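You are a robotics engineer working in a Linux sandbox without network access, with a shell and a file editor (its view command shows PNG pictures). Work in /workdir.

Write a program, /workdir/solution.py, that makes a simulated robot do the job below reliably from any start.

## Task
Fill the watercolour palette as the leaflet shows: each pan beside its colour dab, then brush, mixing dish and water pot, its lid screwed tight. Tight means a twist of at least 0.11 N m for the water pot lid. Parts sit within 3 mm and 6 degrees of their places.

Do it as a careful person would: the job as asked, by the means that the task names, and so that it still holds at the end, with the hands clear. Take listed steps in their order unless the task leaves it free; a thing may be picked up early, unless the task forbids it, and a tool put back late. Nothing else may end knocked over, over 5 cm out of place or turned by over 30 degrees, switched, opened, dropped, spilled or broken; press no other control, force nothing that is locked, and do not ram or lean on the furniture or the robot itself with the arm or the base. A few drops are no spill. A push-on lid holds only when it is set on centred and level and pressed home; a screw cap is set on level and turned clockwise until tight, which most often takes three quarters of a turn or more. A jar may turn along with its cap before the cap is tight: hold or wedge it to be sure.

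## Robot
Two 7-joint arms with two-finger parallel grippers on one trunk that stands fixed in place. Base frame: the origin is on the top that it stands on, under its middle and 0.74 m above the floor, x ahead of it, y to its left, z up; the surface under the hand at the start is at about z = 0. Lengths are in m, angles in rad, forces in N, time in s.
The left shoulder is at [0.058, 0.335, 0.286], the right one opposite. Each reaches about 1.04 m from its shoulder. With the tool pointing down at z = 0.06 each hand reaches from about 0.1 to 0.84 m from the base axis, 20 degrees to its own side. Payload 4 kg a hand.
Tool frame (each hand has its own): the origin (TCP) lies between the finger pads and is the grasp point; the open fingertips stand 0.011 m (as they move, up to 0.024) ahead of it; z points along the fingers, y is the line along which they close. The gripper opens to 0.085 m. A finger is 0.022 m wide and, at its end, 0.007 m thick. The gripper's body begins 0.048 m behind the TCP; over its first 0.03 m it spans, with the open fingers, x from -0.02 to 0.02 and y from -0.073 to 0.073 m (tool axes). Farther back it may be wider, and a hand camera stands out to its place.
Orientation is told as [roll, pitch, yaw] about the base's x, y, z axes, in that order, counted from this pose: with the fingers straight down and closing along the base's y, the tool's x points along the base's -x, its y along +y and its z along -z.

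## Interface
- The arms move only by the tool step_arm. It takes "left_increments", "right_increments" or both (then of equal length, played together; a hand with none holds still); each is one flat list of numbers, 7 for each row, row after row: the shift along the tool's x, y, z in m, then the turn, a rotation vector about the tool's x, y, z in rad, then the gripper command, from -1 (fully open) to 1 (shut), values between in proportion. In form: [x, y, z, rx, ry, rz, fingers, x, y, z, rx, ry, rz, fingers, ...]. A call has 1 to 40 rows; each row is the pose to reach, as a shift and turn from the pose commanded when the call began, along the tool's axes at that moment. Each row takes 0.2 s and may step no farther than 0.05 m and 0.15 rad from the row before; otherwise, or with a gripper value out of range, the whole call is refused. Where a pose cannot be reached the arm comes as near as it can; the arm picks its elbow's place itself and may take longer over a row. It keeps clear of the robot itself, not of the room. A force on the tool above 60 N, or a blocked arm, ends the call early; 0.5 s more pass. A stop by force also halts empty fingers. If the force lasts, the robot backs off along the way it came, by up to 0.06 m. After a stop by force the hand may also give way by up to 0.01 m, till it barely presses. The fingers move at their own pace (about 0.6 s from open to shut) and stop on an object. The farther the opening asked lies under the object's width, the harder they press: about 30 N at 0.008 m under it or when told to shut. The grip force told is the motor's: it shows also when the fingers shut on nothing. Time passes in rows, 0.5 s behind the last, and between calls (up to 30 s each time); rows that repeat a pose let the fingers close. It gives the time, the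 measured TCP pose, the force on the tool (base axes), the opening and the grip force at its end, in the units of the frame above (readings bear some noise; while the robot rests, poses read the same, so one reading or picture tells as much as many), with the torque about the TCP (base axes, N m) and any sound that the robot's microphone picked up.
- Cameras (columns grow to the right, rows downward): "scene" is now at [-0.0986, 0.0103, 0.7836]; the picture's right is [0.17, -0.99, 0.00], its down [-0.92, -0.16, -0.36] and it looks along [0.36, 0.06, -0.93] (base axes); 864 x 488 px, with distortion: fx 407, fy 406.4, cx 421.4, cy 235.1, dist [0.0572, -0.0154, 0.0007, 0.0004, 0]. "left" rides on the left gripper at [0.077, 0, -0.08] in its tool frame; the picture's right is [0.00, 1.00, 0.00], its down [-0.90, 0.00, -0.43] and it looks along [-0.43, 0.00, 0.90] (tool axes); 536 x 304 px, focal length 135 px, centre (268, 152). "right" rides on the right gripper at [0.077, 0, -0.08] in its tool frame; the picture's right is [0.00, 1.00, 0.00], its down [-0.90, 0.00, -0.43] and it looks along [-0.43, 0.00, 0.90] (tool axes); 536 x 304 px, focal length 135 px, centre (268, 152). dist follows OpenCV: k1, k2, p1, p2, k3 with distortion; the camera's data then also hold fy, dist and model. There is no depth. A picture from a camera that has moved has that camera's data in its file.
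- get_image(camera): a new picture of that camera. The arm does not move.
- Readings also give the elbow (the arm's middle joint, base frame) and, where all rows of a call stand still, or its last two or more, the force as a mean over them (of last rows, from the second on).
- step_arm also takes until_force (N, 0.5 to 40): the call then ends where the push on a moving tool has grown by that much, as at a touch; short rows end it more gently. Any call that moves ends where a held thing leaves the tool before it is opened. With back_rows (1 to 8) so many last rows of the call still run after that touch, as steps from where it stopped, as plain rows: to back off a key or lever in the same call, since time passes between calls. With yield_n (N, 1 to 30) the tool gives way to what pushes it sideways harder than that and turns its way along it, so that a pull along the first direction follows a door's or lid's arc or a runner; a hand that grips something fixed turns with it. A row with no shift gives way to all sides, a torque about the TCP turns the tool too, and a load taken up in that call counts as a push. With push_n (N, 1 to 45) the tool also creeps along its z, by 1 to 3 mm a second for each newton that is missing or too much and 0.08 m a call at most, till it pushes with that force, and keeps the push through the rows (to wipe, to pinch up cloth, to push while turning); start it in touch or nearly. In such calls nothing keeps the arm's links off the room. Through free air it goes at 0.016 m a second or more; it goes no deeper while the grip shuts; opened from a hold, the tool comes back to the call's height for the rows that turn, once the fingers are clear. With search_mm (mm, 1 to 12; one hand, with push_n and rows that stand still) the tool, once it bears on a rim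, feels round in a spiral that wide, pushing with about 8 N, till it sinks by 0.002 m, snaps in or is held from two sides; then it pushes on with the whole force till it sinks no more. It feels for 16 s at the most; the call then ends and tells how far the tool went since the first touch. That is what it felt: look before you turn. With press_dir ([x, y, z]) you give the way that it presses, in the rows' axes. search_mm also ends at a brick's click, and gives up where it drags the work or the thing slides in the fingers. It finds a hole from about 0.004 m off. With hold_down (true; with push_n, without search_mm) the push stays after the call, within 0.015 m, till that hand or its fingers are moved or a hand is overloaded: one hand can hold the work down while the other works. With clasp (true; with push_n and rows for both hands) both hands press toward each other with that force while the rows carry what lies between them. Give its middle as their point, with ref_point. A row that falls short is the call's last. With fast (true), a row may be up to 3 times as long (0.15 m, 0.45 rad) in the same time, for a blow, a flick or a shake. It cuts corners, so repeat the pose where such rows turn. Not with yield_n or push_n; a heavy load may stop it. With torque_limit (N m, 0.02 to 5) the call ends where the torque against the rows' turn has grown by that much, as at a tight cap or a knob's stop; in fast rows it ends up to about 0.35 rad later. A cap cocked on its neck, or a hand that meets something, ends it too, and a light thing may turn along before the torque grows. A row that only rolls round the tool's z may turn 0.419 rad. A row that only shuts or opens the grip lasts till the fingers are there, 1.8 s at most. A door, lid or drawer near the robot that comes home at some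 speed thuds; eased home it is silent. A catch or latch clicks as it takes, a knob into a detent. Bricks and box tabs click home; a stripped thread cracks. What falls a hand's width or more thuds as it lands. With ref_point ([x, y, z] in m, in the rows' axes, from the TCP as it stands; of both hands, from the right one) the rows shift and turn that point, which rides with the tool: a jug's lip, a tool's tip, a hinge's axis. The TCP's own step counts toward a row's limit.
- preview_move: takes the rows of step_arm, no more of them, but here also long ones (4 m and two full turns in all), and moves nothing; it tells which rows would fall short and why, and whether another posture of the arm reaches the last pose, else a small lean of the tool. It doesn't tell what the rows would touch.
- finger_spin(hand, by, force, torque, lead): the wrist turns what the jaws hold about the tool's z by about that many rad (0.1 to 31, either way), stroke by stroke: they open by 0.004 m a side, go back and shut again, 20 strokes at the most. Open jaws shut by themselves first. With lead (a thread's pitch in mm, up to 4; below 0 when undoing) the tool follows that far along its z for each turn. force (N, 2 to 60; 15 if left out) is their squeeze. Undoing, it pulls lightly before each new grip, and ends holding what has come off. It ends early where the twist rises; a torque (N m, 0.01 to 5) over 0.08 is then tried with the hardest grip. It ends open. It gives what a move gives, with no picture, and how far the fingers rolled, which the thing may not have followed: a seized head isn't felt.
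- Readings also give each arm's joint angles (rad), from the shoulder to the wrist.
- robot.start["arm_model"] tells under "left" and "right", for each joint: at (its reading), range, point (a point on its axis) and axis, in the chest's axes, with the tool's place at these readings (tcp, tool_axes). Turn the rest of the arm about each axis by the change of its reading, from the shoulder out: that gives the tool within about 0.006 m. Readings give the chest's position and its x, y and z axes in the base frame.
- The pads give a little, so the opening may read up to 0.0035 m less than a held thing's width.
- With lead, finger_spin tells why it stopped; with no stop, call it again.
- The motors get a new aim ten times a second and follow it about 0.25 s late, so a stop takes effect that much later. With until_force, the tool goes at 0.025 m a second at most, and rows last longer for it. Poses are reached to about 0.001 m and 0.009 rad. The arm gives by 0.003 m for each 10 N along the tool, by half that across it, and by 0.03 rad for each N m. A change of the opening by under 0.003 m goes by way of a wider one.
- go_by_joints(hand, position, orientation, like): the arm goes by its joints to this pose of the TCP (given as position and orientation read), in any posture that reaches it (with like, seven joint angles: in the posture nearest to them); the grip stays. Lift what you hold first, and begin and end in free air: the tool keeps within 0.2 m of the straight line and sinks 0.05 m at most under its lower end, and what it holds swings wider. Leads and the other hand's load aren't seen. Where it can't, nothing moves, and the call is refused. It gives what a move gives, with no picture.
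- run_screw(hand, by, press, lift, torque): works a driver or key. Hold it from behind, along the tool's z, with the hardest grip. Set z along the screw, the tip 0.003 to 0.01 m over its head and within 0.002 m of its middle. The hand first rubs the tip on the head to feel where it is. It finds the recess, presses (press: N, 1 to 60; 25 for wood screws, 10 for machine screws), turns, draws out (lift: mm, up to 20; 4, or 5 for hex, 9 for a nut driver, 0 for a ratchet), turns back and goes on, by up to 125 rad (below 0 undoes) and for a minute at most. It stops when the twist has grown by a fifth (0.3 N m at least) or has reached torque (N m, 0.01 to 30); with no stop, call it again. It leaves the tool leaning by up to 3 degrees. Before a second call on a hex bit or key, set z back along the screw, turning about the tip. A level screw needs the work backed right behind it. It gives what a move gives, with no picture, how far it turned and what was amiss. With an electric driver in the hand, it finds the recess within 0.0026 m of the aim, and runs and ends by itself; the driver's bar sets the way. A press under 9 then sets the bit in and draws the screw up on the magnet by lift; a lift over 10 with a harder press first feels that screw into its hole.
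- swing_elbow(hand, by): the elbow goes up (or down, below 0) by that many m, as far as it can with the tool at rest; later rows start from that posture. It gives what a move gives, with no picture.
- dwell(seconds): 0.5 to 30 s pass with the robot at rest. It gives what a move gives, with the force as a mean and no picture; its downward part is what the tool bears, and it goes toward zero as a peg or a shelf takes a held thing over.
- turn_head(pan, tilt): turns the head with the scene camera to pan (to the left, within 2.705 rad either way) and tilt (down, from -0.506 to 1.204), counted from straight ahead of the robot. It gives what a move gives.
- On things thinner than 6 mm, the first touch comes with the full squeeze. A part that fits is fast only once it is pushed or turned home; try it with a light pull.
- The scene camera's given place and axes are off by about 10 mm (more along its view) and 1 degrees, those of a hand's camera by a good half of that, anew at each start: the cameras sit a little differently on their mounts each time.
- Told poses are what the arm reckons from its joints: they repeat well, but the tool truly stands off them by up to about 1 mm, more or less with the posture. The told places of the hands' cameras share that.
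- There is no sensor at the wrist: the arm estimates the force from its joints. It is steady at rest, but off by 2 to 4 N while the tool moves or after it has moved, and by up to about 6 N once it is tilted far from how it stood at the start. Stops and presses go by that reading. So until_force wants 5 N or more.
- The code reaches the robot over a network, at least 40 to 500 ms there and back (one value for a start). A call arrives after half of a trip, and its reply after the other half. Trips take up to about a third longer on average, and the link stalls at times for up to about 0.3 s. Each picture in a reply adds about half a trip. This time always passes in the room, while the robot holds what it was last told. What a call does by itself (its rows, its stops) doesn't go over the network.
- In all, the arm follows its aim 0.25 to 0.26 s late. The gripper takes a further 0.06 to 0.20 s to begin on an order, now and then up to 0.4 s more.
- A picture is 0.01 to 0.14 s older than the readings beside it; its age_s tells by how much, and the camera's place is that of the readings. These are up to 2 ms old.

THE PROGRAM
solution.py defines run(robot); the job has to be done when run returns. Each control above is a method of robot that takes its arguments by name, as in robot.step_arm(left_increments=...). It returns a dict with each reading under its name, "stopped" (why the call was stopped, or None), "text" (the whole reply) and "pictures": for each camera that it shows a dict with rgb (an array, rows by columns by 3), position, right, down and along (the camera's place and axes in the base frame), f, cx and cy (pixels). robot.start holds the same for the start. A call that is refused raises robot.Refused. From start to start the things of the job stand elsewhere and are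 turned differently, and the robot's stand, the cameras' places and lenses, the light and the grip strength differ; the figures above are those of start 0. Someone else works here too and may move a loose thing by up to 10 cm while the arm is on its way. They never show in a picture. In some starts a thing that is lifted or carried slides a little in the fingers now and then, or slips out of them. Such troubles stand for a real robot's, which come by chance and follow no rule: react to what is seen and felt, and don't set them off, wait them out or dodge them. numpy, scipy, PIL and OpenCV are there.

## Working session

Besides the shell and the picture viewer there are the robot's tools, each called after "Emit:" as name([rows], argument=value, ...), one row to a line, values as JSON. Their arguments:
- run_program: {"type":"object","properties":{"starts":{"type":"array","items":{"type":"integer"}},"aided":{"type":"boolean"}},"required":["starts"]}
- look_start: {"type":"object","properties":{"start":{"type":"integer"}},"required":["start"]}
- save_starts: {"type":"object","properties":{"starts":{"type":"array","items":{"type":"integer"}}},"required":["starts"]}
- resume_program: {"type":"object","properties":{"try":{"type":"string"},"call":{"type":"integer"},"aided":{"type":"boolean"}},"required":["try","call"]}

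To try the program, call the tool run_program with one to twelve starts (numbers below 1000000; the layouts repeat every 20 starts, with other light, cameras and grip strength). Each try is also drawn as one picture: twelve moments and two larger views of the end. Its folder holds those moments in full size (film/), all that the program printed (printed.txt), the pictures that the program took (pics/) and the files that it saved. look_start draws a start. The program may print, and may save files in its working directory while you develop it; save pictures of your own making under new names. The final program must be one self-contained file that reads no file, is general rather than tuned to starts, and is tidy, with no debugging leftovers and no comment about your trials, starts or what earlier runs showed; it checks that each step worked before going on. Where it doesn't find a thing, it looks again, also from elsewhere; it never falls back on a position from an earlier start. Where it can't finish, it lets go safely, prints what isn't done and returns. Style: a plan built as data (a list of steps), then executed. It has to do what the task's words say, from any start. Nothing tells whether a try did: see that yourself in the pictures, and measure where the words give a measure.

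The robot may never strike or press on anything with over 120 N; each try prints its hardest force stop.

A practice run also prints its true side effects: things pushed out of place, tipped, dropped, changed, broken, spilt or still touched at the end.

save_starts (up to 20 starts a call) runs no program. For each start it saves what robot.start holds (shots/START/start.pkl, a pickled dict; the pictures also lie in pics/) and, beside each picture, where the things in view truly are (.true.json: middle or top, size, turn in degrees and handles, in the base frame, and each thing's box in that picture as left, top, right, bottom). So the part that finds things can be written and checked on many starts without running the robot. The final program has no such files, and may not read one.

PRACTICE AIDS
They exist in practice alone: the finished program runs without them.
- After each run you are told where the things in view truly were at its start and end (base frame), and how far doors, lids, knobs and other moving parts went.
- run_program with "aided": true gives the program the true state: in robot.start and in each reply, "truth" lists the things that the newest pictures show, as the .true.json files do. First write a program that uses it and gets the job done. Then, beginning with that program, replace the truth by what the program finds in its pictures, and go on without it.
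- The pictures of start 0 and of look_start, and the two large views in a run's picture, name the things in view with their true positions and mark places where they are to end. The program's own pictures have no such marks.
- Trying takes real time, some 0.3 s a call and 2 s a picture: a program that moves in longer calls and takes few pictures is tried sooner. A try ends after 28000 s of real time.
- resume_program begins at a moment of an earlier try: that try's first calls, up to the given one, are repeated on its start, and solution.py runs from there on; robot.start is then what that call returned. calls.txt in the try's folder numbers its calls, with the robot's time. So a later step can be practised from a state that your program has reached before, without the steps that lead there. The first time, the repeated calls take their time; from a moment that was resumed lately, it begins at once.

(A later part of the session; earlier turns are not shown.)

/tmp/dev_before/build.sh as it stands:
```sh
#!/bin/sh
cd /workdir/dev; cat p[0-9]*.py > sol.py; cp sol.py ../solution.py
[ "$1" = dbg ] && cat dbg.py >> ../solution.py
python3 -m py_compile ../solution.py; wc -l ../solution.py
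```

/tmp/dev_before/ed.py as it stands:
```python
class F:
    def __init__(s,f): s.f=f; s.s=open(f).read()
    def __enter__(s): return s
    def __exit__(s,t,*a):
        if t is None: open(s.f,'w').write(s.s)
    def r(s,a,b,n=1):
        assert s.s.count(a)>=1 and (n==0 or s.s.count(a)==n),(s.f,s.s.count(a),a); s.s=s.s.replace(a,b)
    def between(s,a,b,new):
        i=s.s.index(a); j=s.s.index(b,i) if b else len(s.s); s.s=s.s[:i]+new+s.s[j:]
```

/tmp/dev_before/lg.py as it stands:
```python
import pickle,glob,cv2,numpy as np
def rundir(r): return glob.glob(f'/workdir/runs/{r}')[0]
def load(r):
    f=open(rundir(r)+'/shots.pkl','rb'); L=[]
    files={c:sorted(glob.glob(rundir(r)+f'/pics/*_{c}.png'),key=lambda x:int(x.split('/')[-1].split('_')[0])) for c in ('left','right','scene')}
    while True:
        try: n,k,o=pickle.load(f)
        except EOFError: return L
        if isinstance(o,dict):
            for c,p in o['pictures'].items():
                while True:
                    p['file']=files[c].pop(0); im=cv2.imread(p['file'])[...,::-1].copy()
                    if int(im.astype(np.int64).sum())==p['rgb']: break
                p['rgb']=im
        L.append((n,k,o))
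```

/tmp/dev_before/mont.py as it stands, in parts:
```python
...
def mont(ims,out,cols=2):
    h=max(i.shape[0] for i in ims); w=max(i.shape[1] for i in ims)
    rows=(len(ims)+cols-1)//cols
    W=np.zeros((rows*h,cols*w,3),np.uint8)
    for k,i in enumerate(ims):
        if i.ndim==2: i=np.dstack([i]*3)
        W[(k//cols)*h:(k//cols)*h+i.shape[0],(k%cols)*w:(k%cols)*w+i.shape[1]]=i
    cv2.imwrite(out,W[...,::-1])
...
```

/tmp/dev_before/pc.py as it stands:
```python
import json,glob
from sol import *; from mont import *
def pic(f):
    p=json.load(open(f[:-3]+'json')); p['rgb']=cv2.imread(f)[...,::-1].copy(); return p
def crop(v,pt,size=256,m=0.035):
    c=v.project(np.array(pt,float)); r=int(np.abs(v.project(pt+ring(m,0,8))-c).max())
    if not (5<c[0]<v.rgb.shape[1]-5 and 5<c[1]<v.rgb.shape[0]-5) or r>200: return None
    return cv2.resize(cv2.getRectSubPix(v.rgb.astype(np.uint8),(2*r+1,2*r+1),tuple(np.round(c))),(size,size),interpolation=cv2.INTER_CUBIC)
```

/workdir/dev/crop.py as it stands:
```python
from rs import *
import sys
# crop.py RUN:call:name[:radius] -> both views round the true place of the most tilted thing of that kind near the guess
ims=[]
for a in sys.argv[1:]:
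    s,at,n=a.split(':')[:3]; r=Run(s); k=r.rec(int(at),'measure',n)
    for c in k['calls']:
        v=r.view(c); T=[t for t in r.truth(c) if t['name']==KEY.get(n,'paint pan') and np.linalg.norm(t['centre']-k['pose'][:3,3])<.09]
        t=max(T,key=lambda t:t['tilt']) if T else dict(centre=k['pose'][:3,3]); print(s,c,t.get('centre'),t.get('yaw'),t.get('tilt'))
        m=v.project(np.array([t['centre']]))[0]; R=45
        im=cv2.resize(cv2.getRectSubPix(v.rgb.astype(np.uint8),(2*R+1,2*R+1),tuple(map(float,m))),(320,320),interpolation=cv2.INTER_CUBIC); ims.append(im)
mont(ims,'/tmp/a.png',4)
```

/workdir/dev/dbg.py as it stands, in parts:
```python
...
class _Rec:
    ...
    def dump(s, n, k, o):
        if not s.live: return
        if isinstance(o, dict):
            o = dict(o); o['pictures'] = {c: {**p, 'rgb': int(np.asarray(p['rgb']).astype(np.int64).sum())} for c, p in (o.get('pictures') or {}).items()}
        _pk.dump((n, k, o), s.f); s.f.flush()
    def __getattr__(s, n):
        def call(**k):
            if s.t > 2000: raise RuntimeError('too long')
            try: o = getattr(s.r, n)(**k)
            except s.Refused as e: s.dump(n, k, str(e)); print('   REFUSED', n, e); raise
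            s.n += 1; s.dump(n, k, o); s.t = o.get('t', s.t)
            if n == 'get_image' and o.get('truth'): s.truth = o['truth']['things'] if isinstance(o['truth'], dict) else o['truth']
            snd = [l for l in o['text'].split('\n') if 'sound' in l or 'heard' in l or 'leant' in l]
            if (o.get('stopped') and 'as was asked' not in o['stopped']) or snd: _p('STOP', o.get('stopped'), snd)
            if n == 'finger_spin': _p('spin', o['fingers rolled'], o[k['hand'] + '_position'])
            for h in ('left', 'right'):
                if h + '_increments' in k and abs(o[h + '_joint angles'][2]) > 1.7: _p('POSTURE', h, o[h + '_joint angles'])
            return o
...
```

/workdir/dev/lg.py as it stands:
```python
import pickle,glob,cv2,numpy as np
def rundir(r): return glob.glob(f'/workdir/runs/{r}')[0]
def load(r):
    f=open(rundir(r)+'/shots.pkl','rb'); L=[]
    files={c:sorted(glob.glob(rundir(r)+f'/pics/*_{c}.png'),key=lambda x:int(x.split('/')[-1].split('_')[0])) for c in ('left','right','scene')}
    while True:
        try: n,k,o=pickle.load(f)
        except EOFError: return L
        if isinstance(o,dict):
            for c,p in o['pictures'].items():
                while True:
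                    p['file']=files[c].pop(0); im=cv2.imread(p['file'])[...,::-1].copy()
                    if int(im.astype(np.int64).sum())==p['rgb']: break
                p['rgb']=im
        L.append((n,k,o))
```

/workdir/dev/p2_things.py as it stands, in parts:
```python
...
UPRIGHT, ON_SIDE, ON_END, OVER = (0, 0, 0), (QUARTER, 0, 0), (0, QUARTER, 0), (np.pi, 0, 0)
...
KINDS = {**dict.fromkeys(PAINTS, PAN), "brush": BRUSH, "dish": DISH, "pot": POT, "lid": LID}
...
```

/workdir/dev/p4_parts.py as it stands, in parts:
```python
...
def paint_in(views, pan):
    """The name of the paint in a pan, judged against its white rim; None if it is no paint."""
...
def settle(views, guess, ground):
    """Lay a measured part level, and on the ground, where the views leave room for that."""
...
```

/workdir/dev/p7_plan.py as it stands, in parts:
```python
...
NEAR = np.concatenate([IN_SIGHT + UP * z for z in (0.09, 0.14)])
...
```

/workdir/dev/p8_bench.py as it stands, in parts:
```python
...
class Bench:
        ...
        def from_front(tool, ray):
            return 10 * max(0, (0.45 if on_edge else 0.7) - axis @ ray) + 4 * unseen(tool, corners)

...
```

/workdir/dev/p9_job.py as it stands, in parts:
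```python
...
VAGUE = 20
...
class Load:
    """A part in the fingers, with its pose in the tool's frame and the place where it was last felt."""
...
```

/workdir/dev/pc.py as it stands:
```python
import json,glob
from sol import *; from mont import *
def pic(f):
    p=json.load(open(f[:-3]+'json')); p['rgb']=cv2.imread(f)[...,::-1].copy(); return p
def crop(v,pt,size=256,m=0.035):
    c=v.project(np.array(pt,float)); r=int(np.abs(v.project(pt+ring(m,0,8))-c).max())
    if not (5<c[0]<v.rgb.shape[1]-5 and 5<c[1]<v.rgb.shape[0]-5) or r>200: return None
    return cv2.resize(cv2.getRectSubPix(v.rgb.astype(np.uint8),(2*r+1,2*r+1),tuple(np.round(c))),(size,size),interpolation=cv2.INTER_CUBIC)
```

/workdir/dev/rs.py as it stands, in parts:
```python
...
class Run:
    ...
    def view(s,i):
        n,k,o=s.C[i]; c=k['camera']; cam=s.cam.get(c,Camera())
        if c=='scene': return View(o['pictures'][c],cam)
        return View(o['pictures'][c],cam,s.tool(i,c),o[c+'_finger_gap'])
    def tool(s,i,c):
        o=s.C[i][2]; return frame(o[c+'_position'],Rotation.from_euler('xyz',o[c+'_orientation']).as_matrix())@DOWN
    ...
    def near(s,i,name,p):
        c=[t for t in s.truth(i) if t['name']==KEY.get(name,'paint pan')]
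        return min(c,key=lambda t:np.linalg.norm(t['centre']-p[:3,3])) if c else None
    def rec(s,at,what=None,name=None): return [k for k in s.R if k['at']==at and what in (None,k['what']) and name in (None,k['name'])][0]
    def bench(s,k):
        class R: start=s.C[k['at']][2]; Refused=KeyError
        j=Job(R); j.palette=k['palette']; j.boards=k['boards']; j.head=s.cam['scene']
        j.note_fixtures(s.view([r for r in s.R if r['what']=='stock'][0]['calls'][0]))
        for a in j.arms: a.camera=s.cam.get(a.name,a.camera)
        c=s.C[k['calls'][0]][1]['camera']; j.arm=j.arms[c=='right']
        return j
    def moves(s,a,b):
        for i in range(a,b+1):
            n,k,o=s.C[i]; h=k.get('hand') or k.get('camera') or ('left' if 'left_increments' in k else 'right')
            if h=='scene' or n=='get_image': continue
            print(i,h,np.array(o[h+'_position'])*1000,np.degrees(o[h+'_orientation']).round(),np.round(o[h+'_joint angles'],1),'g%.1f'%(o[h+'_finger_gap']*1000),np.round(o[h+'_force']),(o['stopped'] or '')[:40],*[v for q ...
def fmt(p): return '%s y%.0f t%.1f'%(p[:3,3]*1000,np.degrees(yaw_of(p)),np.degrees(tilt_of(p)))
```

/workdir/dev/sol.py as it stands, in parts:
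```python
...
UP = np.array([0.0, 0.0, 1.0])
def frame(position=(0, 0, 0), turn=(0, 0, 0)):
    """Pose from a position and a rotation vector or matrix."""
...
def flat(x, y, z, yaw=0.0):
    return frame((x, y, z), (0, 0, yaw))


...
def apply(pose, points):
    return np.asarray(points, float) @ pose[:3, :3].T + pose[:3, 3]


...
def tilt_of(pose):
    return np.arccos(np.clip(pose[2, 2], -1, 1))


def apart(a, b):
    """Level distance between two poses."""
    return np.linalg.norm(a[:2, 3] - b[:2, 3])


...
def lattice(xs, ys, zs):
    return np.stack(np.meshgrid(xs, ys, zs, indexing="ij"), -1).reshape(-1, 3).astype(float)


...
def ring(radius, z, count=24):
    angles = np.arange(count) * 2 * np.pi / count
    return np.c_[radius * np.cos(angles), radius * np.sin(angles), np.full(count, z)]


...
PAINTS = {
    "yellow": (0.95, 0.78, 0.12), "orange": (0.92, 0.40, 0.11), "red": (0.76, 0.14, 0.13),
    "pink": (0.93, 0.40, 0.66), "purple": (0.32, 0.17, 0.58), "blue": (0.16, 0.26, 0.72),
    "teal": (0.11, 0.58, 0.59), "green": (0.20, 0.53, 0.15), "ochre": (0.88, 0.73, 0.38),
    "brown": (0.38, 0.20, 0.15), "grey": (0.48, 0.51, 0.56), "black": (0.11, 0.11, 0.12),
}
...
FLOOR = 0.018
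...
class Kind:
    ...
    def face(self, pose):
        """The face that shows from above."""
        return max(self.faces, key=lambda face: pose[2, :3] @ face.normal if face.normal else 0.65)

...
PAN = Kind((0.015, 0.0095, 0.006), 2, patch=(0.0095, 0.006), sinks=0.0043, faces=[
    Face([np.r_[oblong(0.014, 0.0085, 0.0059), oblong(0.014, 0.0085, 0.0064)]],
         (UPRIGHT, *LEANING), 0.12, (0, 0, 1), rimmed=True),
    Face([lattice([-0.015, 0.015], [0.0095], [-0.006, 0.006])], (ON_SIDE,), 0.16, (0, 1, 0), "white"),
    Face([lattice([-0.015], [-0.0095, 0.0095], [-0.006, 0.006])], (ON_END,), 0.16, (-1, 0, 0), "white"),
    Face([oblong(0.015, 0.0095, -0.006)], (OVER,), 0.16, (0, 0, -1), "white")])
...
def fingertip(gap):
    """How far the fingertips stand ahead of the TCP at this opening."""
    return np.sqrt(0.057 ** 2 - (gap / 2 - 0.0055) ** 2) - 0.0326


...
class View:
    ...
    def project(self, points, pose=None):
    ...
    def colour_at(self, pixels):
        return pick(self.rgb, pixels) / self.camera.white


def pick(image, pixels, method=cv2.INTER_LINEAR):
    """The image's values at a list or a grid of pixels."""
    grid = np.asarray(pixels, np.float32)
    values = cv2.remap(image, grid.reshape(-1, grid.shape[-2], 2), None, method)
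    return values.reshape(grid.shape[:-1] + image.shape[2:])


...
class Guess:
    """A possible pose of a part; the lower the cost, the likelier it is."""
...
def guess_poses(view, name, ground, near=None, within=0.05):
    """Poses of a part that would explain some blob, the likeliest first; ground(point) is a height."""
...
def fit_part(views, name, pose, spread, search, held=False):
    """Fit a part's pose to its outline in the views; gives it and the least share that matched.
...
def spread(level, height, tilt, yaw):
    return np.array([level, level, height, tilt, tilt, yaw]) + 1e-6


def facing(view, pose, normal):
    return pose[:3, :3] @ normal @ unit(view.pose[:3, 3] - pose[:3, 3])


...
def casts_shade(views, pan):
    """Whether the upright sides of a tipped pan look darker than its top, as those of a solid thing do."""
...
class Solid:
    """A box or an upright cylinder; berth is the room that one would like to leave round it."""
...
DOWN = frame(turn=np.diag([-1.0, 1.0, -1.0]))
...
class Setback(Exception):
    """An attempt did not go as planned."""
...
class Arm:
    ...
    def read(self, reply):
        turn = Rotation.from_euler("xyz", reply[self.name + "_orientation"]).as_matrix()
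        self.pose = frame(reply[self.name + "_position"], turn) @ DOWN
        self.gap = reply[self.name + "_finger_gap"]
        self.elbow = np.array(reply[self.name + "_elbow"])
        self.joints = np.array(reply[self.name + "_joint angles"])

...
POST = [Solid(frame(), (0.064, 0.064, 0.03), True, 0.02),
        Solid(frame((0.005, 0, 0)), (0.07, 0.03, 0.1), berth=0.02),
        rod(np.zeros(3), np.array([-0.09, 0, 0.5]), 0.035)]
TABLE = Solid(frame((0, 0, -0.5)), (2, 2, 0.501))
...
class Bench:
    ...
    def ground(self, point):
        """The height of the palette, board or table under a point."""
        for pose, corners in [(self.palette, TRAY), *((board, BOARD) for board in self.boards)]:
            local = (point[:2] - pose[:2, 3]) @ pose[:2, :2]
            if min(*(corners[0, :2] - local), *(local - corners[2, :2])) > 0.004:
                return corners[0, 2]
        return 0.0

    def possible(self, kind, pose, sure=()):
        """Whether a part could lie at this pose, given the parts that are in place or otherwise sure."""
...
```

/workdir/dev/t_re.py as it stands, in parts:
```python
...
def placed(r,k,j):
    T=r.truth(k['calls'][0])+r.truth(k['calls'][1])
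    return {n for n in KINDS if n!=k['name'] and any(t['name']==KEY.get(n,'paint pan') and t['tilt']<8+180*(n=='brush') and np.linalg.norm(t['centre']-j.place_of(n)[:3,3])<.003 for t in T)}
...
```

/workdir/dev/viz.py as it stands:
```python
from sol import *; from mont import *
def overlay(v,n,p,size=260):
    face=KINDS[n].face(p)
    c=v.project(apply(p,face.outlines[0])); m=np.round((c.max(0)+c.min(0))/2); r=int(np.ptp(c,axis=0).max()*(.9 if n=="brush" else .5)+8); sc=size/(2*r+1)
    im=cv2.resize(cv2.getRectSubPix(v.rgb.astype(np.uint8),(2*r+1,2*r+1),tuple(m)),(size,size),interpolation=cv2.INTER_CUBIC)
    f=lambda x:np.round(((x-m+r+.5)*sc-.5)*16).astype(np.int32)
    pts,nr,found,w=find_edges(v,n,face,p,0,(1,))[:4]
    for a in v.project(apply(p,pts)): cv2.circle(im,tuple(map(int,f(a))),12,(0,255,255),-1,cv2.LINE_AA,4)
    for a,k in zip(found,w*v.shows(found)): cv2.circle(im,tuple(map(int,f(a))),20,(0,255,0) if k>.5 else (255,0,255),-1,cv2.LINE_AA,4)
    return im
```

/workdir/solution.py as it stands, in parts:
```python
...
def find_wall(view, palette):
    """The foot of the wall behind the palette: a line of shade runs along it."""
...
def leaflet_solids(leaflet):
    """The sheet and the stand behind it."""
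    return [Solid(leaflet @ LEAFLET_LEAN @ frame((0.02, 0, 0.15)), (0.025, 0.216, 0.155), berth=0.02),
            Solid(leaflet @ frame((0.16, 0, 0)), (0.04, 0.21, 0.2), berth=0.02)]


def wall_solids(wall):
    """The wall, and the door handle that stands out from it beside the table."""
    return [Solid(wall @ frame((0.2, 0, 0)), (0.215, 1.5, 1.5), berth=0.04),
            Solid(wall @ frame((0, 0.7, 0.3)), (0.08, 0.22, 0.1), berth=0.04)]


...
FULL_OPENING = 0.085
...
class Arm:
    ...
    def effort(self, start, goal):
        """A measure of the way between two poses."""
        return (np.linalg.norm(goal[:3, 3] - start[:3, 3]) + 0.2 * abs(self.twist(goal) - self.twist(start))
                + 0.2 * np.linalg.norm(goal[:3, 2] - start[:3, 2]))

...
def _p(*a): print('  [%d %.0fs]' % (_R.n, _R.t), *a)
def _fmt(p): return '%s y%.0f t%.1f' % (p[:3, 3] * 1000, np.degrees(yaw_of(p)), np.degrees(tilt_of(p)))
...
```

```bash
cd /workdir/dev; cat > /tmp/s1.py <<'E'
from rs import *
r=Run('019_start93'); r.moves(372,395)
ims=[]
for s,at in (('019_start93',381),('019_start35',446),('019_start26',188)):
    r=Run(s); k=r.rec(at,'measure')
    for c in k['calls']: ims.append(overlay(r.view(c),k['name'],k['result'][0] if k['result'] else k['pose'],400))
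mont([ims[i] for i in (0,2,4,1,3,5)],'/tmp/a.png',3)
E
./py /tmp/s1.py
```

```text
372 right [ 363.3 -329.    63.5] [  0.   0. -90.] [-0.5  0.6 -0.6  2.3  0.7  0.5  0.9] g22.8 [-1. -2.  0.] 
373 right [ 363.9 -328.5   38.9] [  0.  -0. -90.] [-0.4  0.6 -0.5  2.3  0.8  0.4  0.8] g22.8 [ 1. -2.  1.] 
374 right [ 363.7 -328.7   38.5] [  0.  -0. -90.] [-0.4  0.6 -0.5  2.3  0.8  0.4  0.8] g8.9 [ 1. -2.  0.] 
375 right [ 363.2 -329.3   63.9] [  0.  -0. -90.] [-0.5  0.6 -0.6  2.3  0.7  0.5  0.8] g8.9 [-0. -2.  0.] 
376 right [ 353.2 -226.6   80.2] [  0.  -0. -90.] [-0.2  0.5 -0.7  2.2  0.6  0.6  0.6] g13.5 [-1. -0.  1.] 
377 right [ 353.3 -227.1   80.3] [  0.   0. -90.] [-0.2  0.5 -0.7  2.2  0.6  0.6  0.6] g1.7 [-1. -1.  0.] 
378 right [ 360.9 -326.5   70.6] [  0.   0. -90.] [-0.5  0.5 -0.7  2.3  0.7  0.5  0.8] g50.2 [-0. -1. -1.] 
380 right [ 409.1 -364.3   83.5] [  -0.  -20. -120.] [-0.2  0.6 -0.4  2.   0.6  1.   0.4] g50.2 [-1. -2.  0.] 
382 right [ 362.4 -305.8   61.9] [ -0. -20. -96.] [ 0.   0.6 -0.5  2.2  0.8  0.8  0.3] g23.1 [-2. -1.  1.] 
383 right [ 362.6 -305.9   37.5] [ -0. -20. -96.] [ 0.1  0.7 -0.4  2.2  0.9  0.7  0.2] g23.1 [-1.  0.  1.] 
384 right [ 362.5 -305.9   37.5] [ -0. -20. -96.] [ 0.1  0.7 -0.4  2.2  0.9  0.7  0.2] g17.2 [-2. -0.  1.] 
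385 right [ 362.5 -305.9   37.4] [ -0. -20. -96.] [ 0.1  0.7 -0.4  2.2  0.9  0.7  0.2] g22.8 [-1. -1.  0.] 
386 right [ 362.8 -305.7   72.5] [ -0. -20. -96.] [ 0.   0.6 -0.5  2.2  0.8  0.8  0.3] g22.8 [-1. -2.  1.] 
387 right [ 402.3 -381.9   94.1] [   0.  -20. -126.] [-0.2  0.6 -0.4  2.   0.6  1.   0.4] g49.5 [-0. -1. -0.] 
389 right [ 361.8 -310.6   85.1] [ -0.  -5. -96.] [-0.3  0.5 -0.6  2.2  0.6  0.6  0.7] g30.7 [ 0. -3.  1.] 
391 right [ 362.3 -309.5   64.3] [ -0.  -5. -96.] [-0.3  0.5 -0.6  2.3  0.7  0.6  0.6] g22.8 [ 0. -2.  1.] 
392 right [ 362.1 -310.5   39.7] [ -0.  -5. -96.] [-0.2  0.6 -0.5  2.3  0.8  0.5  0.5] g22.8 [-2. -1.  1.] 
393 right [ 362.1 -310.4   40. ] [ -0.  -5. -96.] [-0.2  0.6 -0.5  2.3  0.8  0.5  0.5] g17.2 [-1. -0.  0.] 
394 right [ 362.1 -310.4   40. ] [ -0.  -5. -96.] [-0.2  0.6 -0.5  2.3  0.8  0.5  0.5] g23.8 [-2. -0.  0.] 
395 right [ 362.7 -309.9   75.4] [ -0.  -5. -96.] [-0.3  0.5 -0.6  2.3  0.7  0.6  0.6] g23.8 [-0. -1.  1.] 
```

View /tmp/a.png

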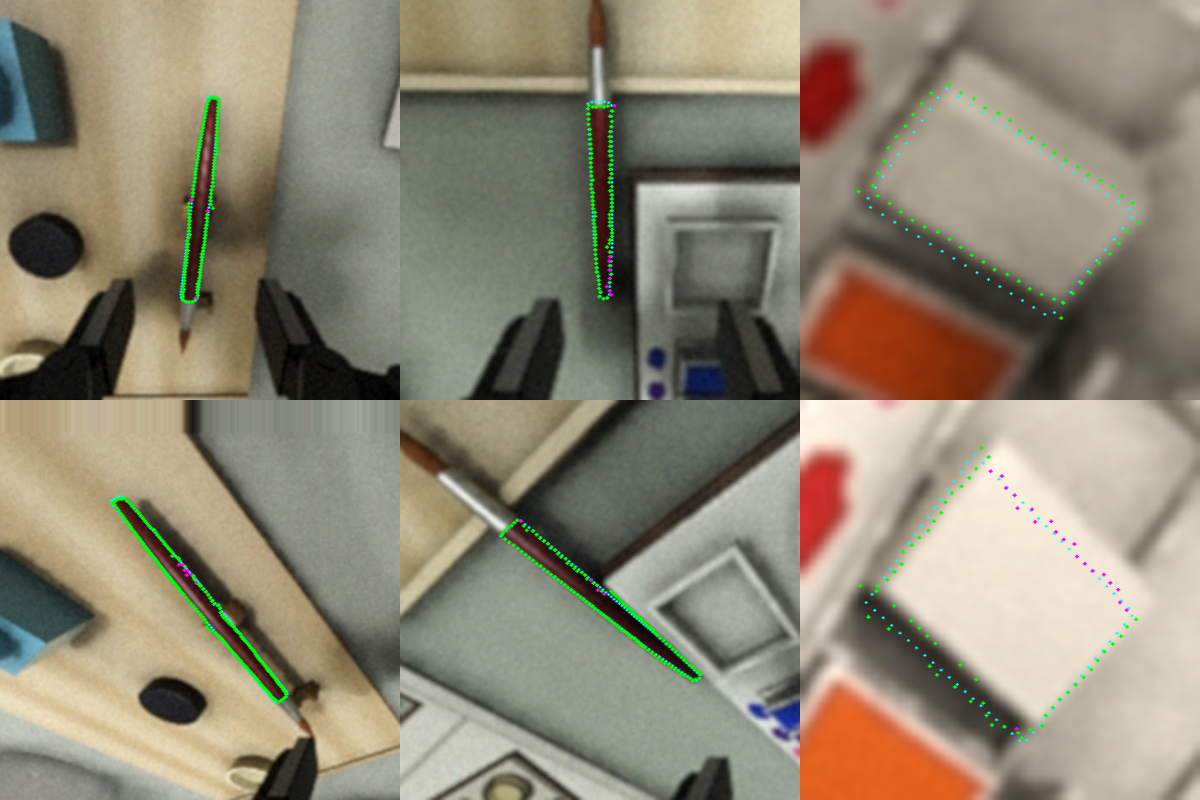

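```bash
cd /workdir/dev; grep -E "measure red NONE at \[3[34][0-9]\.[0-9] (18|19|20)" ../runs/019_start26/printed.txt | cut -c1-80; cat > /tmp/s8.py <<'E'
from rs import *
import re
r=Run('019_start26'); p=np.array((341,193,27))/1000; n='red'
for k in [k for k in r.R if k['what']=='measure' and k['name']=='red' and k['at']>170 and np.linalg.norm(k['pose'][:3,3]-p)<.02][:5]:
    j=r.bench(k); vs=[r.view(i) for i in k['calls']]; print(k['at'])
    for g in [Guess(n,k['pose'],0)]+[g for v in vs for g in guess_poses(v,n,j.ground,p,.02) if g.colour=='white'][:2]:
            pose,m=fit_part(vs,n,g.pose,spread(0.005, 0.006, 0.15, 0.2), 5); pose,m2=fit_part(vs,n,pose,spread(0.005, 0.006, 0.2, 0.2), 2)
            print('  t%.0f'%(np.degrees(tilt_of(g.pose))),fmt(pose),'%.2f %.2f'%(m,m2),casts_shade(vs,pose),np.array([facing(v,pose,PAN.face(pose).normal) for v in vs]))
E
./py /tmp/s8.py
```

```text
  [188 432s] measure red NONE at [340.4 196.2  24.1] y174 t178.2| err [-0.6  3.2
188
  t178 [340.4 193.3  26. ] y-160 t167.8 0.79 0.81 False [0.8 0.9]
  t180 [340.4 193.3  26. ] y-165 t168.3 0.79 0.79 False [0.9 0.9]
  t90 [344.9 195.9  31.7] y179 t71.2 0.40 0.49 False [1.  0.8]
```

```bash
cd /workdir/dev; cat > t_white.py <<'E'
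from rs import *
import sys,pickle,sol
from t_re import placed
def feats(views,pan):
    def light(view, normal):
        points = PAN.half * (normal + lattice(*[[-0.6, 0, 0.6]] * 3) * (normal == 0))
        return view.colour_at(view.project(apply(pan, points))).min(-1)
    top, normals = np.array(PAN.face(pan).normal), np.r_[np.eye(3), -np.eye(3)]
    return [(facing(view,pan,normal),light(view, normal)/np.median(light(view, top))) for view in views for normal in normals if normal @ top == 0 and facing(view, pan, normal) > 0.2],[light(v,top) for v in views]
out=[]
for s in os.environ['RUNS'].split():
    r=Run(s); j=None
    for k in r.R:
        if k['what']!='measure' or k['name'] not in PAINTS or apart(k['pose'],k['palette'])>.17 or (k['result'] and tilt_of(k['result'][0])<1): continue
        j=j or r.bench(k); j.palette=k['palette']; j.placed=placed(r,k,j); vs=[r.view(i) for i in k['calls']]; n=k['name']; got=[]
        for g in [Guess(n,k['pose'],0)]+[g for v in vs for g in [g for g in guess_poses(v,n,j.ground,k['pose'][:3,3]) if j.possible(PAN,g.pose)][:4]]:
            if g.colour!='white': continue
            pose,m=fit_part(vs,n,g.pose,spread(0.005, 0.006, 0.15, 0.2), 5)
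            if m<.85: pose,m=fit_part(vs,n,pose,spread(0.005, 0.006, 0.2, 0.2), 2)
            f=PAN.face(pose)
            if m>.65 and f.colour and j.ground(pose[:3,3])==FLOOR and j.possible(PAN,pose) and all(facing(v,pose,f.normal)>.15 for v in vs) and not any(abs(pose-q)[:3,3].max()<.001 for q in got):
                got.append(pose); t=r.near(k['calls'][0],n,pose); t2=r.near(k['calls'][1],n,pose)
                ok=any(t and np.linalg.norm(t['centre']-pose[:3,3])<.008 and t['tilt']>50 for t in (t,t2))
                out.append((s,k['at'],ok,pose,m,casts_shade(vs,pose),*feats(vs,pose)))
pickle.dump(out,open(os.environ['OUT'],'wb'))
E
sed -i 's/^import sys,pickle,sol/import sys,pickle,sol,os/' t_white.py; (RUNS="019_start26 018_start32 018_start36" OUT=/tmp/w1.pkl ./py t_white.py & RUNS="018_start26 018_start38" OUT=/tmp/w2.pkl ./py t_white.py; wait)
```

```text
(no output)
```

```bash
cd /workdir/dev; cat > /tmp/s11.py <<'E'
from rs import *
import pickle
W=pickle.load(open('/tmp/w1.pkl','rb'))+pickle.load(open('/tmp/w2.pkl','rb'))
print(len(W),sum(w[2] for w in W))
for s,at,ok,pose,m,cs,F,T in sorted(W,key=lambda w:(w[2],w[4])):
    if m<.72 and not ok: continue
    a=np.array([f[1] for f in F]); w=np.array([f[0] for f in F])
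    if not ok and (not len(F) or np.mean(a<.93)<.6): continue
    print(s[-2:],at,int(ok),'z%.1f t%.0f m%.2f'%(pose[2,3]*1000,np.degrees(tilt_of(pose)),m),int(cs),'sh %.2f %.2f'%(np.mean(a<.8),np.mean(a<.93)),'flat %.2f'%max(np.ptp(t)/t.mean() for t in T),' '.join('%.1f:%.2f'%(x,np.median(y)) for x,y in F))
E
./py /tmp/s11.py | head -70
```

```text
19 8
26 722 0 z37.0 t97 m0.77 0 sh 0.53 0.86 flat 0.20 0.5:0.75 0.3:0.79 0.6:0.88 0.2:0.60
26 910 1 z28.6 t172 m0.77 1 sh 1.00 1.00 flat 0.51 0.5:0.53 0.4:0.53
32 545 1 z29.3 t151 m0.79 1 sh 1.00 1.00 flat 0.11 0.4:0.40 0.4:0.66
26 188 1 z26.0 t168 m0.81 0 sh 0.44 0.67 flat 0.16 0.3:0.84 0.5:0.97 0.3:0.66
36 778 1 z26.9 t164 m0.81 1 sh 1.00 1.00 flat 0.06 0.5:0.45 0.5:0.54 0.9:0.48
36 874 1 z25.4 t164 m0.86 1 sh 0.83 1.00 flat 0.33 0.4:0.73 0.6:0.78
26 914 1 z27.4 t164 m0.86 1 sh 1.00 1.00 flat 0.43 0.6:0.44 0.4:0.53
32 549 1 z30.0 t152 m0.87 1 sh 1.00 1.00 flat 0.09 0.2:0.61 0.4:0.61 0.3:0.54
36 870 1 z27.2 t160 m0.89 1 sh 1.00 1.00 flat 0.06 0.3:0.68 0.6:0.35
```

```bash
cd /workdir; awk "/DROP red/{f=1} f" runs/019_start26/printed.txt | grep -vE "stock|NONE|measure (pot|lid|dish|brush|grey|black|teal|green|pink|blue|brown|ochre|purple)" | cut -c1-130 | uniq -c | head -40
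```

```text
      1   [163 377s] DROP red [341.6 198.3  49.6] y0 t0.3
      1 put red: dropped
      1 put red: it is not where it was thought to be
      1   [313 741s] measure red [152.2 419.5   5.6] y7 t175.0 c0.37 white | err [-0.8  0.5 -0.4] y17 true t0
      1   [317 749s] measure red [152.3 419.    5.4] y108 t175.6 c0.29 white | err [-0.7  0.  -0.6] y28 true t0
      1   [317 749s] plan red left w30 lean45/45 play14 c4.2/6.3 STAGE 1.2s
      1   [332 787s] measure red [168.7 151.2   8.3] y-62 t87.6 c0.29 white | err [-1.3  0.2 -1.7] y-1 true t90
      1   [332 787s] plan red left w30 lean45/45 play14 c2.3/4.4 STAGE 1.6s
      1   [342 811s] plan red left w30 lean15/15 play14 c1.6/2.1  0.8s
      1 put red: it is not where it was thought to be
      1   [439 1053s] measure red [283.  475.9  12. ] y27 t0.9 c0.02  | err [-0.  -0.1  0. ] y-0 true t0
      1   [490 1175s] measure red [340.  429.2  12.1] y-164 t176.8 c0.33 white | err [-0.   0.2  0.1] y-14 true t0
      2 put red: it is not where it was thought to be
      1 put red: it is not to be seen
      1   [699 1703s] measure red [282.9 475.9  12.1] y27 t0.9 c0.03  | err [-0.1 -0.1  0.1] y-0 true t0
      1   [704 1714s] measure red [313.8 278.1  14.5] y1 t90.1 c0.39 white | err [ -6.2 -31.9   2.5] y-1 true t0
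      1   [708 1723s] measure red [317.1 280.3  20.5] y2 t98.0 c0.39 white | err [ -2.9 -29.7   8.5] y-0 true t0
      1   [708 1723s] plan red left w30 lean0/0 play14 c2.8/4.9 STAGE 7.2s
      1 put red: the fingers did not close on it
      5 put red: it is not where it was thought to be
      1 put red: it is not to be seen
      1   [925 2263s] measure red [283.1 475.9  12.1] y26 t1.2 c0.02  | err [ 0.1 -0.1  0.1] y-1 true t0
      1 Traceback (most recent call last):
      1   File "solution.py", line 2099, in run
      1     try: _run(_R)
      1          ~~~~^^^^
      1   File "solution.py", line 2014, in run
      1     getattr(job, action)(*things)
      1     ~~~~~~~~~~~~~~~~~~~~^^^^^^^^^
      1   File "solution.py", line 1741, in put
      1     self.transfer(name)
      1     ~~~~~~~~~~~~~^^^^^^
      1   File "solution.py", line 1818, in transfer
      1     self.search(name)
      1     ~~~~~~~~~~~^^^^^^
      1   File "solution.py", line 1591, in search
      1     if self.confirm(name):
      1        ~~~~~~~~~~~~^^^^^^
      1   File "solution.py", line 1602, in confirm
      1     self.measure(name, first=True)
```

```bash
cd /workdir/dev; cat > /tmp/e1.py <<'E'
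from ed import F
with F('p4_parts.py') as f:
    f.r('< 0.8 * np.median(light(view, top))','< 0.92 * np.median(light(view, top))')
    f.r('np.mean(darker) > 0.8','np.mean(darker) > 0.6')
    f.r('''        if kind is PAN and best and tilt_of(best.pose) > 2.5:  # grey paint looks like a shaded underside
            yield Guess("grey", best.pose @ frame(turn=OVER), 0)
''','''        if kind is PAN and best and tilt_of(best.pose) > 2.5:  # a pan's rim has the same outline as its underside
            upright = best.pose @ frame(turn=OVER)
            yield Guess(paint_in(views, upright) or "grey", upright, 0)
''')
with F('p2_things.py') as f:
    f.r('round grip_at.','round each of the holds; the first is the best.')
    f.r('    grip_at: tuple = (0, 0, 0)','    holds: tuple = ((0, 0, 0),)')
    f.r('sinks=0.0075, grip_at=(0, 0.007, -0.002), faces=[','sinks=0.0075,\n             holds=((0, 0.007, -0.002), (0, -0.018, -0.002), (0, 0.032, -0.002)), faces=[')
    f.r('grip_at=(0, 0, -0.002)','holds=((0, 0, -0.002),)')
with F('p7_plan.py') as f:
    f.r('''    for yaw in np.radians(range(0, 360 // kind.symmetry, 90)):
        side = flat(*kind.grip_at, yaw)
''','''    for hold, yaw in itertools.product(kind.holds, np.radians(range(0, 360 // kind.symmetry, 90))):
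        side = flat(*hold, yaw)
''')
    f.r('''+ 1.2 * abs(pitch)
''','''+ 1.2 * abs(pitch) + 1.7 * (hold != kind.holds[0])
''')
with F('p8_bench.py') as f:
    f.r('self.refuted, self.fallen = [], None','self.refuted, self.fallen = [], {}')
    f.r('''        if self.fallen and self.fallen.name == guess.name:
            doubt += np.clip((apart(guess.pose, self.fallen.pose)''','''        if guess.name in self.fallen:
            doubt += np.clip((apart(guess.pose, self.fallen[guess.name])''')
    f.r('[(apply(self.fallen.pose, ring(0.06, 0, 4)), NEAR, 8)] if self.fallen else []','[(apply(self.fallen[name], ring(0.06, 0, 4)), NEAR, 8)] if name in self.fallen else []')
with F('p9_job.py') as f:
    f.r('''            self.fallen = Guess(name, flat(*point[:2], self.ground(point) + KINDS[name].half[2]), VAGUE)
            self.loose[name], self.load = self.fallen, None
''','''            self.fallen[name] = flat(*point[:2], self.ground(point) + KINDS[name].half[2])
            self.loose[name], self.load = Guess(name, self.fallen[name], VAGUE), None
''')
    f.r('''        self.refuted, self.fallen = [], None
''','''        self.fallen.pop(name, None)
        self.refuted.clear()

    def note_hindrance(self):
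        """Remember where a grip failed, and that something is there if it held up the fingers."""
        arm = self.arm
        arm.spoilt.append(arm.pose)
        if self.load is None or arm.gap > self.load.width:
            self.fixtures.append(Solid(arm.pose @ frame(UP * fingertip(arm.gap)), (0.011, arm.gap / 2 + 0.006, 0.002)))
''')
    f.r('''            arm.spoilt.append(pick.tool)
            raise Setback("the fingers met''','''            self.note_hindrance()
            raise Setback("the fingers met''')
    f.r('''            self.load = None
            arm.spoilt.append(pick.tool)
''','''            self.note_hindrance()
            self.load = None
''')
E
./py /tmp/e1.py; ./build.sh; cat > /tmp/s12.py <<'E'
from rs import *
import time
from t_re import placed
def setup(s,at):
    r=Run(s); k=r.rec(at,'measure','brush'); j=r.bench(k); j.placed=placed(r,k,j)|set(PAINTS); vs=[r.view(i) for i in k['calls']]
    j.loose['brush']=settle(vs,Guess('brush',*k['result']),j.ground); return r,j
def plan(j):
    t0=time.time(); t=j.plan('brush',False); print(t.arm.name,'hold',apply(t.grip.tool,UP*fingertip(.009))*1000,fmt(t.pick.tool@DOWN),t.pick.opening,t.final,'%.1f %.1f'%(t.grip.cost,t.cost),'%.1fs'%(time.time()-t0)); return t
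r,j=setup('019_start35',446); plan(j)
r,j=setup('019_start93',381)
for _ in range(5):
    t=plan(j); j.arm=t.arm; t.arm.pose=t.pick.tool; t.arm.gap=.0172; j.load=Load('brush',frame(),.009,None); j.note_hindrance(); j.load=None
E
./py /tmp/s12.py
```

```text
2034 ../solution.py
left hold [  0. -18.  -3.] [390.2  21.1  37. ] y87 t7.6 0.022999999999999993 False 2.1 2.4 8.5s
right hold [ 0.   7.  -4.5] [ 362.1 -310.5   40. ] y-96 t5.3 0.022999999999999975 True 0.0 0.9 0.1s
right hold [ 0.   7.  -1.5] [ 362.1 -310.2   43. ] y-96 t5.3 0.022999999999999975 True 1.0 2.9 0.8s
right hold [  0. -18.  -3.] [ 359.4 -335.1   43.8] y84 t5.3 0.022999999999999993 False 2.1 2.7 5.6s
right hold [ 0. 35. -3.] [ 365.1 -282.6   38.9] y84 t5.3 0.022999999999999993 False 2.3 3.4 9.6s
right hold [  0. -18.  -6.] [ 359.3 -335.3   40.8] y84 t5.3 0.022999999999999993 False 1.7 3.5 75.4s
```

```bash
cd /workdir/dev; cat > /tmp/e1.py <<'E'
from ed import F
with F('p8_bench.py') as f:
    f.r('self.boards, self.fixtures = [], []','self.boards, self.fixtures, self.hindrances = [], [], []')
    f.r('solids = [TABLE, *POST, *self.fixtures]','solids = [TABLE, *POST, *self.fixtures, *self.hindrances]')
with F('p9_job.py') as f:
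    f.r('self.fixtures.append(Solid(arm.pose @ frame(UP * fingertip(arm.gap)), (0.011, arm.gap / 2 + 0.006, 0.002)))','tips = arm.pose @ frame(UP * fingertip(arm.gap))\n            self.hindrances.append(Solid(tips, (0.011, arm.gap / 2 + 0.006, 0.002)))')
    f.r('''        self.fallen.pop(name, None)
        self.refuted.clear()
''','''        self.fallen.pop(name, None)
        self.refuted.clear()
        self.hindrances.clear()
''')
    f.r('''look round anew."""
''','''look round anew."""
        self.hindrances.clear()
''')
E
./py /tmp/e1.py; ./build.sh; awk 'length>120{print FILENAME": "FNR": "length}' p[0-9]*.py; cat > unused.py <<'E'
import ast,re,collections
s=open('sol.py').read(); t=ast.parse(s); W=collections.Counter(re.findall(r'\w+',s))
for n in ast.walk(t):
    if isinstance(n,(ast.FunctionDef,ast.ClassDef)) and W[n.name]<2: print('def',n.name)
    if isinstance(n,ast.Name) and isinstance(n.ctx,ast.Store) and W[n.id]<2: print('name',n.id,n.lineno)
    if isinstance(n,ast.FunctionDef):
        used={x.id for x in ast.walk(n) if isinstance(x,ast.Name) and isinstance(x.ctx,ast.Load)}
        for a in [a.arg for a in n.args.args]+[x.id for x in ast.walk(n) if isinstance(x,ast.Name) and isinstance(x.ctx,ast.Store)]:
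            if a not in used and a not in('_','self'): print(n.name,a)
E
python3 unused.py; sed -n 75,201p p3*.py
```

```text
2037 ../solution.py
p4_parts.py: 225: 122
p8_bench.py: 139: 122
p8_bench.py: 283: 121
def run

def pick(image, pixels, method=cv2.INTER_LINEAR):
    """The image's values at a list or a grid of pixels."""
    grid = np.asarray(pixels, np.float32)
    values = cv2.remap(image, grid.reshape(-1, grid.shape[-2], 2), None, method)
    return values.reshape(grid.shape[:-1] + image.shape[2:])


def tone(colour):
    """Colour as hue and saturation, with a lesser weight on the brightness."""
    total = np.sum(colour, -1, keepdims=True) + 0.15
    return np.concatenate([(np.asarray(colour) + 0.05) / total, 0.13 * np.log(total)], -1)


def tone_gap(a, b):
    return np.linalg.norm(tone(a) - tone(b), axis=-1)


# ---------------------------------------------------------------- the palette

def spot_palette(view, near=(0.35, 0.0), reach=0.45):
    """Rough pose of the palette: where the pattern of dabs fits best."""
    step = 0.002
    span = np.arange(-reach - 0.09, reach + 0.09, step)
    grid = lattice(near[0] + span, near[1] + span, DABS[:1, 2]).reshape(len(span), len(span), 3)
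    pixels = view.project(grid)
    top = view.colour_at(pixels).astype(np.float32)
    white = cv2.blur(cv2.dilate(top, np.ones((9, 9))), (5, 5))
    tones, shown = tone(top / np.maximum(white, 0.2)), view.shows(pixels)
    likeness = [shown * np.exp(-((tones - tone(c)) ** 2).sum(-1) / (0.6 * tone_gap(c, np.ones(3))) ** 2)
                for c in PAINTS.values()]
    rim = 43
    size = len(span) - 2 * rim
    best, pose = 3.0, None
    for yaw in np.radians(np.arange(-180, 180, 2)):
        offsets = np.round(apply(flat(0, 0, 0, yaw), DABS)[:, :2] / step).astype(int) + rim
        score = sum(image[i:i + size, j:j + size] for image, (i, j) in zip(likeness, offsets))
        _, peak, _, (j, i) = cv2.minMaxLoc(cv2.blur(score, (3, 3)))
        if peak > best:
            best, pose = peak, flat(*grid[i + rim, j + rim, :2], 0, yaw)
    return pose


def trace_dab(view, palette, middle):
    """Pixel of the middle, colour and surrounding white of the dab near this point, or None."""
    spokes = ring(1, 0, 40) * (0.005, 0.0085, 0)
    radii = np.linspace(0, 1.7, 52)
    each = np.arange(len(spokes))
    for _ in range(4):
        pixels = view.project(apply(palette, middle + spokes[:, None] * radii[:, None]))
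        if not view.shows(pixels[:, :42]).all():
            return None
        colours = view.colour_at(pixels)
        colour = np.median(colours[:, :14], (0, 1))
        change = np.linalg.norm(colours - colour, axis=-1)
        level = max(0.5 * np.median(change[:, 38:45]), 0.04)
        edge = np.argmax(change > level, 1)
        inner, outer = change[each, edge - 1], change[each, edge]
        radius = radii[edge - 1] + radii[1] * np.clip((level - inner) / (outer - inner + 1e-9), 0, 1)
        moments = cv2.moments((spokes[:, :2] * radius[:, None] * 1000).astype(np.float32))
        if moments["m00"] < 20:
            return None
        middle = middle + np.array([moments["m10"], moments["m01"], 0]) / moments["m00"] / 1000
    least = 60 if view.tool is None else 100  # square mm; from as far as the head, blur makes a dab look smaller
    if (edge > 0).all() and least < moments["m00"] < 175:
        return view.project(apply(palette, middle)), colour, np.median(colours[:, 40:46], (0, 1))
    return None


def trace_dabs(view, palette):
    """The dabs that show whole and in their own colours: {index: (pixel, colour, white)}."""
    found = {}
    for index, name in enumerate(PAINTS):
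        dab = trace_dab(view, palette, DABS[index])
        if dab and tone_gap(dab[1] / dab[2], view.camera.colours[name]) < 0.16:
            found[index] = dab
    return found


def dab_errors(view, dabs, palette, camera_pose=None):
    pixels = np.array([dab[0] for dab in dabs.values()])
    return (view.project(apply(palette, DABS[list(dabs)]), camera_pose) - pixels).ravel()


def fit_palette(view, palette, least):
    """The palette's pose, refined on at least so many dabs in one view; None if they are not there."""
    dabs = trace_dabs(view, palette)
    if len(dabs) < least:
        return None
    for stiffness in (200, 10):
        fit = least_squares(lambda x: np.r_[dab_errors(view, dabs, palette @ flat(*x[:2], 0, x[2])), stiffness * x[2]],
                            np.zeros(3), loss="soft_l1", f_scale=0.2, x_scale=(1, 1, 10))
        if np.median(abs(fit.fun)) < 0.3 and (len(dabs) > 3 or abs(fit.x).max() < 0.002):
            return palette @ flat(*fit.x[:2], 0, fit.x[2])
    return None


def fit_mount(sightings, palette, palette_known=False):
    """A camera's mount and the palette's pose from (view, dabs) pairs, and the worst view's misfit."""
    slack = 1e-5 if palette_known else 1.0
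    scale = np.array([0.008] * 3 + [0.015] * 3 + [slack] * 3)

    def poses(x):
        x = x * scale
        return frame(x[:3], x[3:6]), palette @ flat(x[6], x[7], 0, x[8])

    def errors(x):
        mount, pose = poses(x)
        return np.concatenate([dab_errors(v, dabs, pose, v.told @ mount) for v, dabs in sightings] + [0.3 * x])

    fit = least_squares(errors, least_squares(errors, np.zeros(9), x_scale="jac").x,
                        loss="soft_l1", f_scale=0.4, x_scale="jac")
    mount, pose = poses(fit.x)
    return mount, pose, max(np.median(abs(dab_errors(v, dabs, pose, v.told @ mount))) for v, dabs in sightings)


def fit_camera(camera, sightings, palette, palette_known=False):
    """Learn a camera's mount and colours from (view, dabs) pairs; gives the palette's pose."""
    camera.mount, pose, _ = fit_mount(sightings, palette, palette_known)
    for index, name in enumerate(PAINTS):
        seen = [dabs[index][1] / dabs[index][2] for _, dabs in sightings if index in dabs]
        if seen:
            camera.colours[name] = np.median(seen, 0)
    camera.white = camera.white * np.median([dab[2] for _, dabs in sightings for dab in dabs.values()], 0)
    return pose
```

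```bash
cd /workdir/dev; sed -n 225p p4_parts.py; sed -n '139p;283p' p8_bench.py; cat > /tmp/e1.py <<'E'
from ed import F
with F('p4_parts.py') as f:
    f.r('''        contrast = np.linalg.norm([left - tip, right - tip], axis=2).min(0) / (np.linalg.norm(left + right, axis=1) + 0.1)
''','''        contrast = np.linalg.norm([left - tip, right - tip], axis=2).min(0)
        contrast /= np.linalg.norm(left + right, axis=1) + 0.1
''')
with F('p8_bench.py') as f:
    f.r('''        self.fixtures += wall_solids(find_wall(view, self.palette)) + ([] if leaflet is None else leaflet_solids(leaflet))
''','''        self.fixtures += wall_solids(find_wall(view, self.palette))
        self.fixtures += [] if leaflet is None else leaflet_solids(leaflet)
''')
    f.r('''            return from_front(tool, -ray if on_edge else ray) + arm.effort(tool, stance.tool) + 30 * max(0, alike - 0.85)
''','''            return (from_front(tool, -ray if on_edge else ray) + arm.effort(tool, stance.tool)
                    + 30 * max(0, alike - 0.85))
''')
E
./py /tmp/e1.py; cat > x_drop2.py <<'E'

import random as _rnd
_follow = Arm.follow; _DROPPED = []
def _follow2(s, poses, stride=0.045, **o):
    poses = list(poses); load = _J.load
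    if load and s is _J.arm and len(poses) > 6 and not o and _DROPPED.count(load.name) < 2 and tilt_of(s.aim @ load.pose) < 0.5:
        _DROPPED.append(load.name); rnd = _rnd.Random(int(_R.t * 10) + _R.n)
        k = rnd.randint(4, len(poses) - 1)
        if k > 14: _follow(s, poses[:k - 8], stride); poses = poses[k - 8:]; k = 8
        rows = s.rows(poses[:k], stride)
        for row in rows[-4:]: row[6] = 1 - 2 * (load.width + 0.005) / FULL_OPENING
        s.read(s.robot.step_arm(**{s.name + "_increments": [float(x) for r in rows for x in r]})); s.aim = s.pose
        _follow(s, [s.aim] * 3); _p('DROP', load.name, _fmt(s.aim @ load.pose))
        return "dropped"
    return _follow(s, poses, stride, **o)
Arm.follow = _follow2
ATTEMPTS = 14
PLAN = [("survey",), ("put", "brush"), ("put", "dish"), ("put", "pot"), ("put", "lid"), ("inspect", "dish", "lid"), ("inspect", "brush"), ("withdraw",)]
E
./build.sh dbg; sed -i 's/if s.t > 2000/if s.t > 1400/' ../solution.py; cat x_drop2.py >> ../solution.py; python3 -m py_compile ../solution.py
```

```text
        contrast = np.linalg.norm([left - tip, right - tip], axis=2).min(0) / (np.linalg.norm(left + right, axis=1) + 0.1)
        self.fixtures += wall_solids(find_wall(view, self.palette)) + ([] if leaflet is None else leaflet_solids(leaflet))
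            return from_front(tool, -ray if on_edge else ray) + arm.effort(tool, stance.tool) + 30 * max(0, alike - 0.85)
2120 ../solution.py
```

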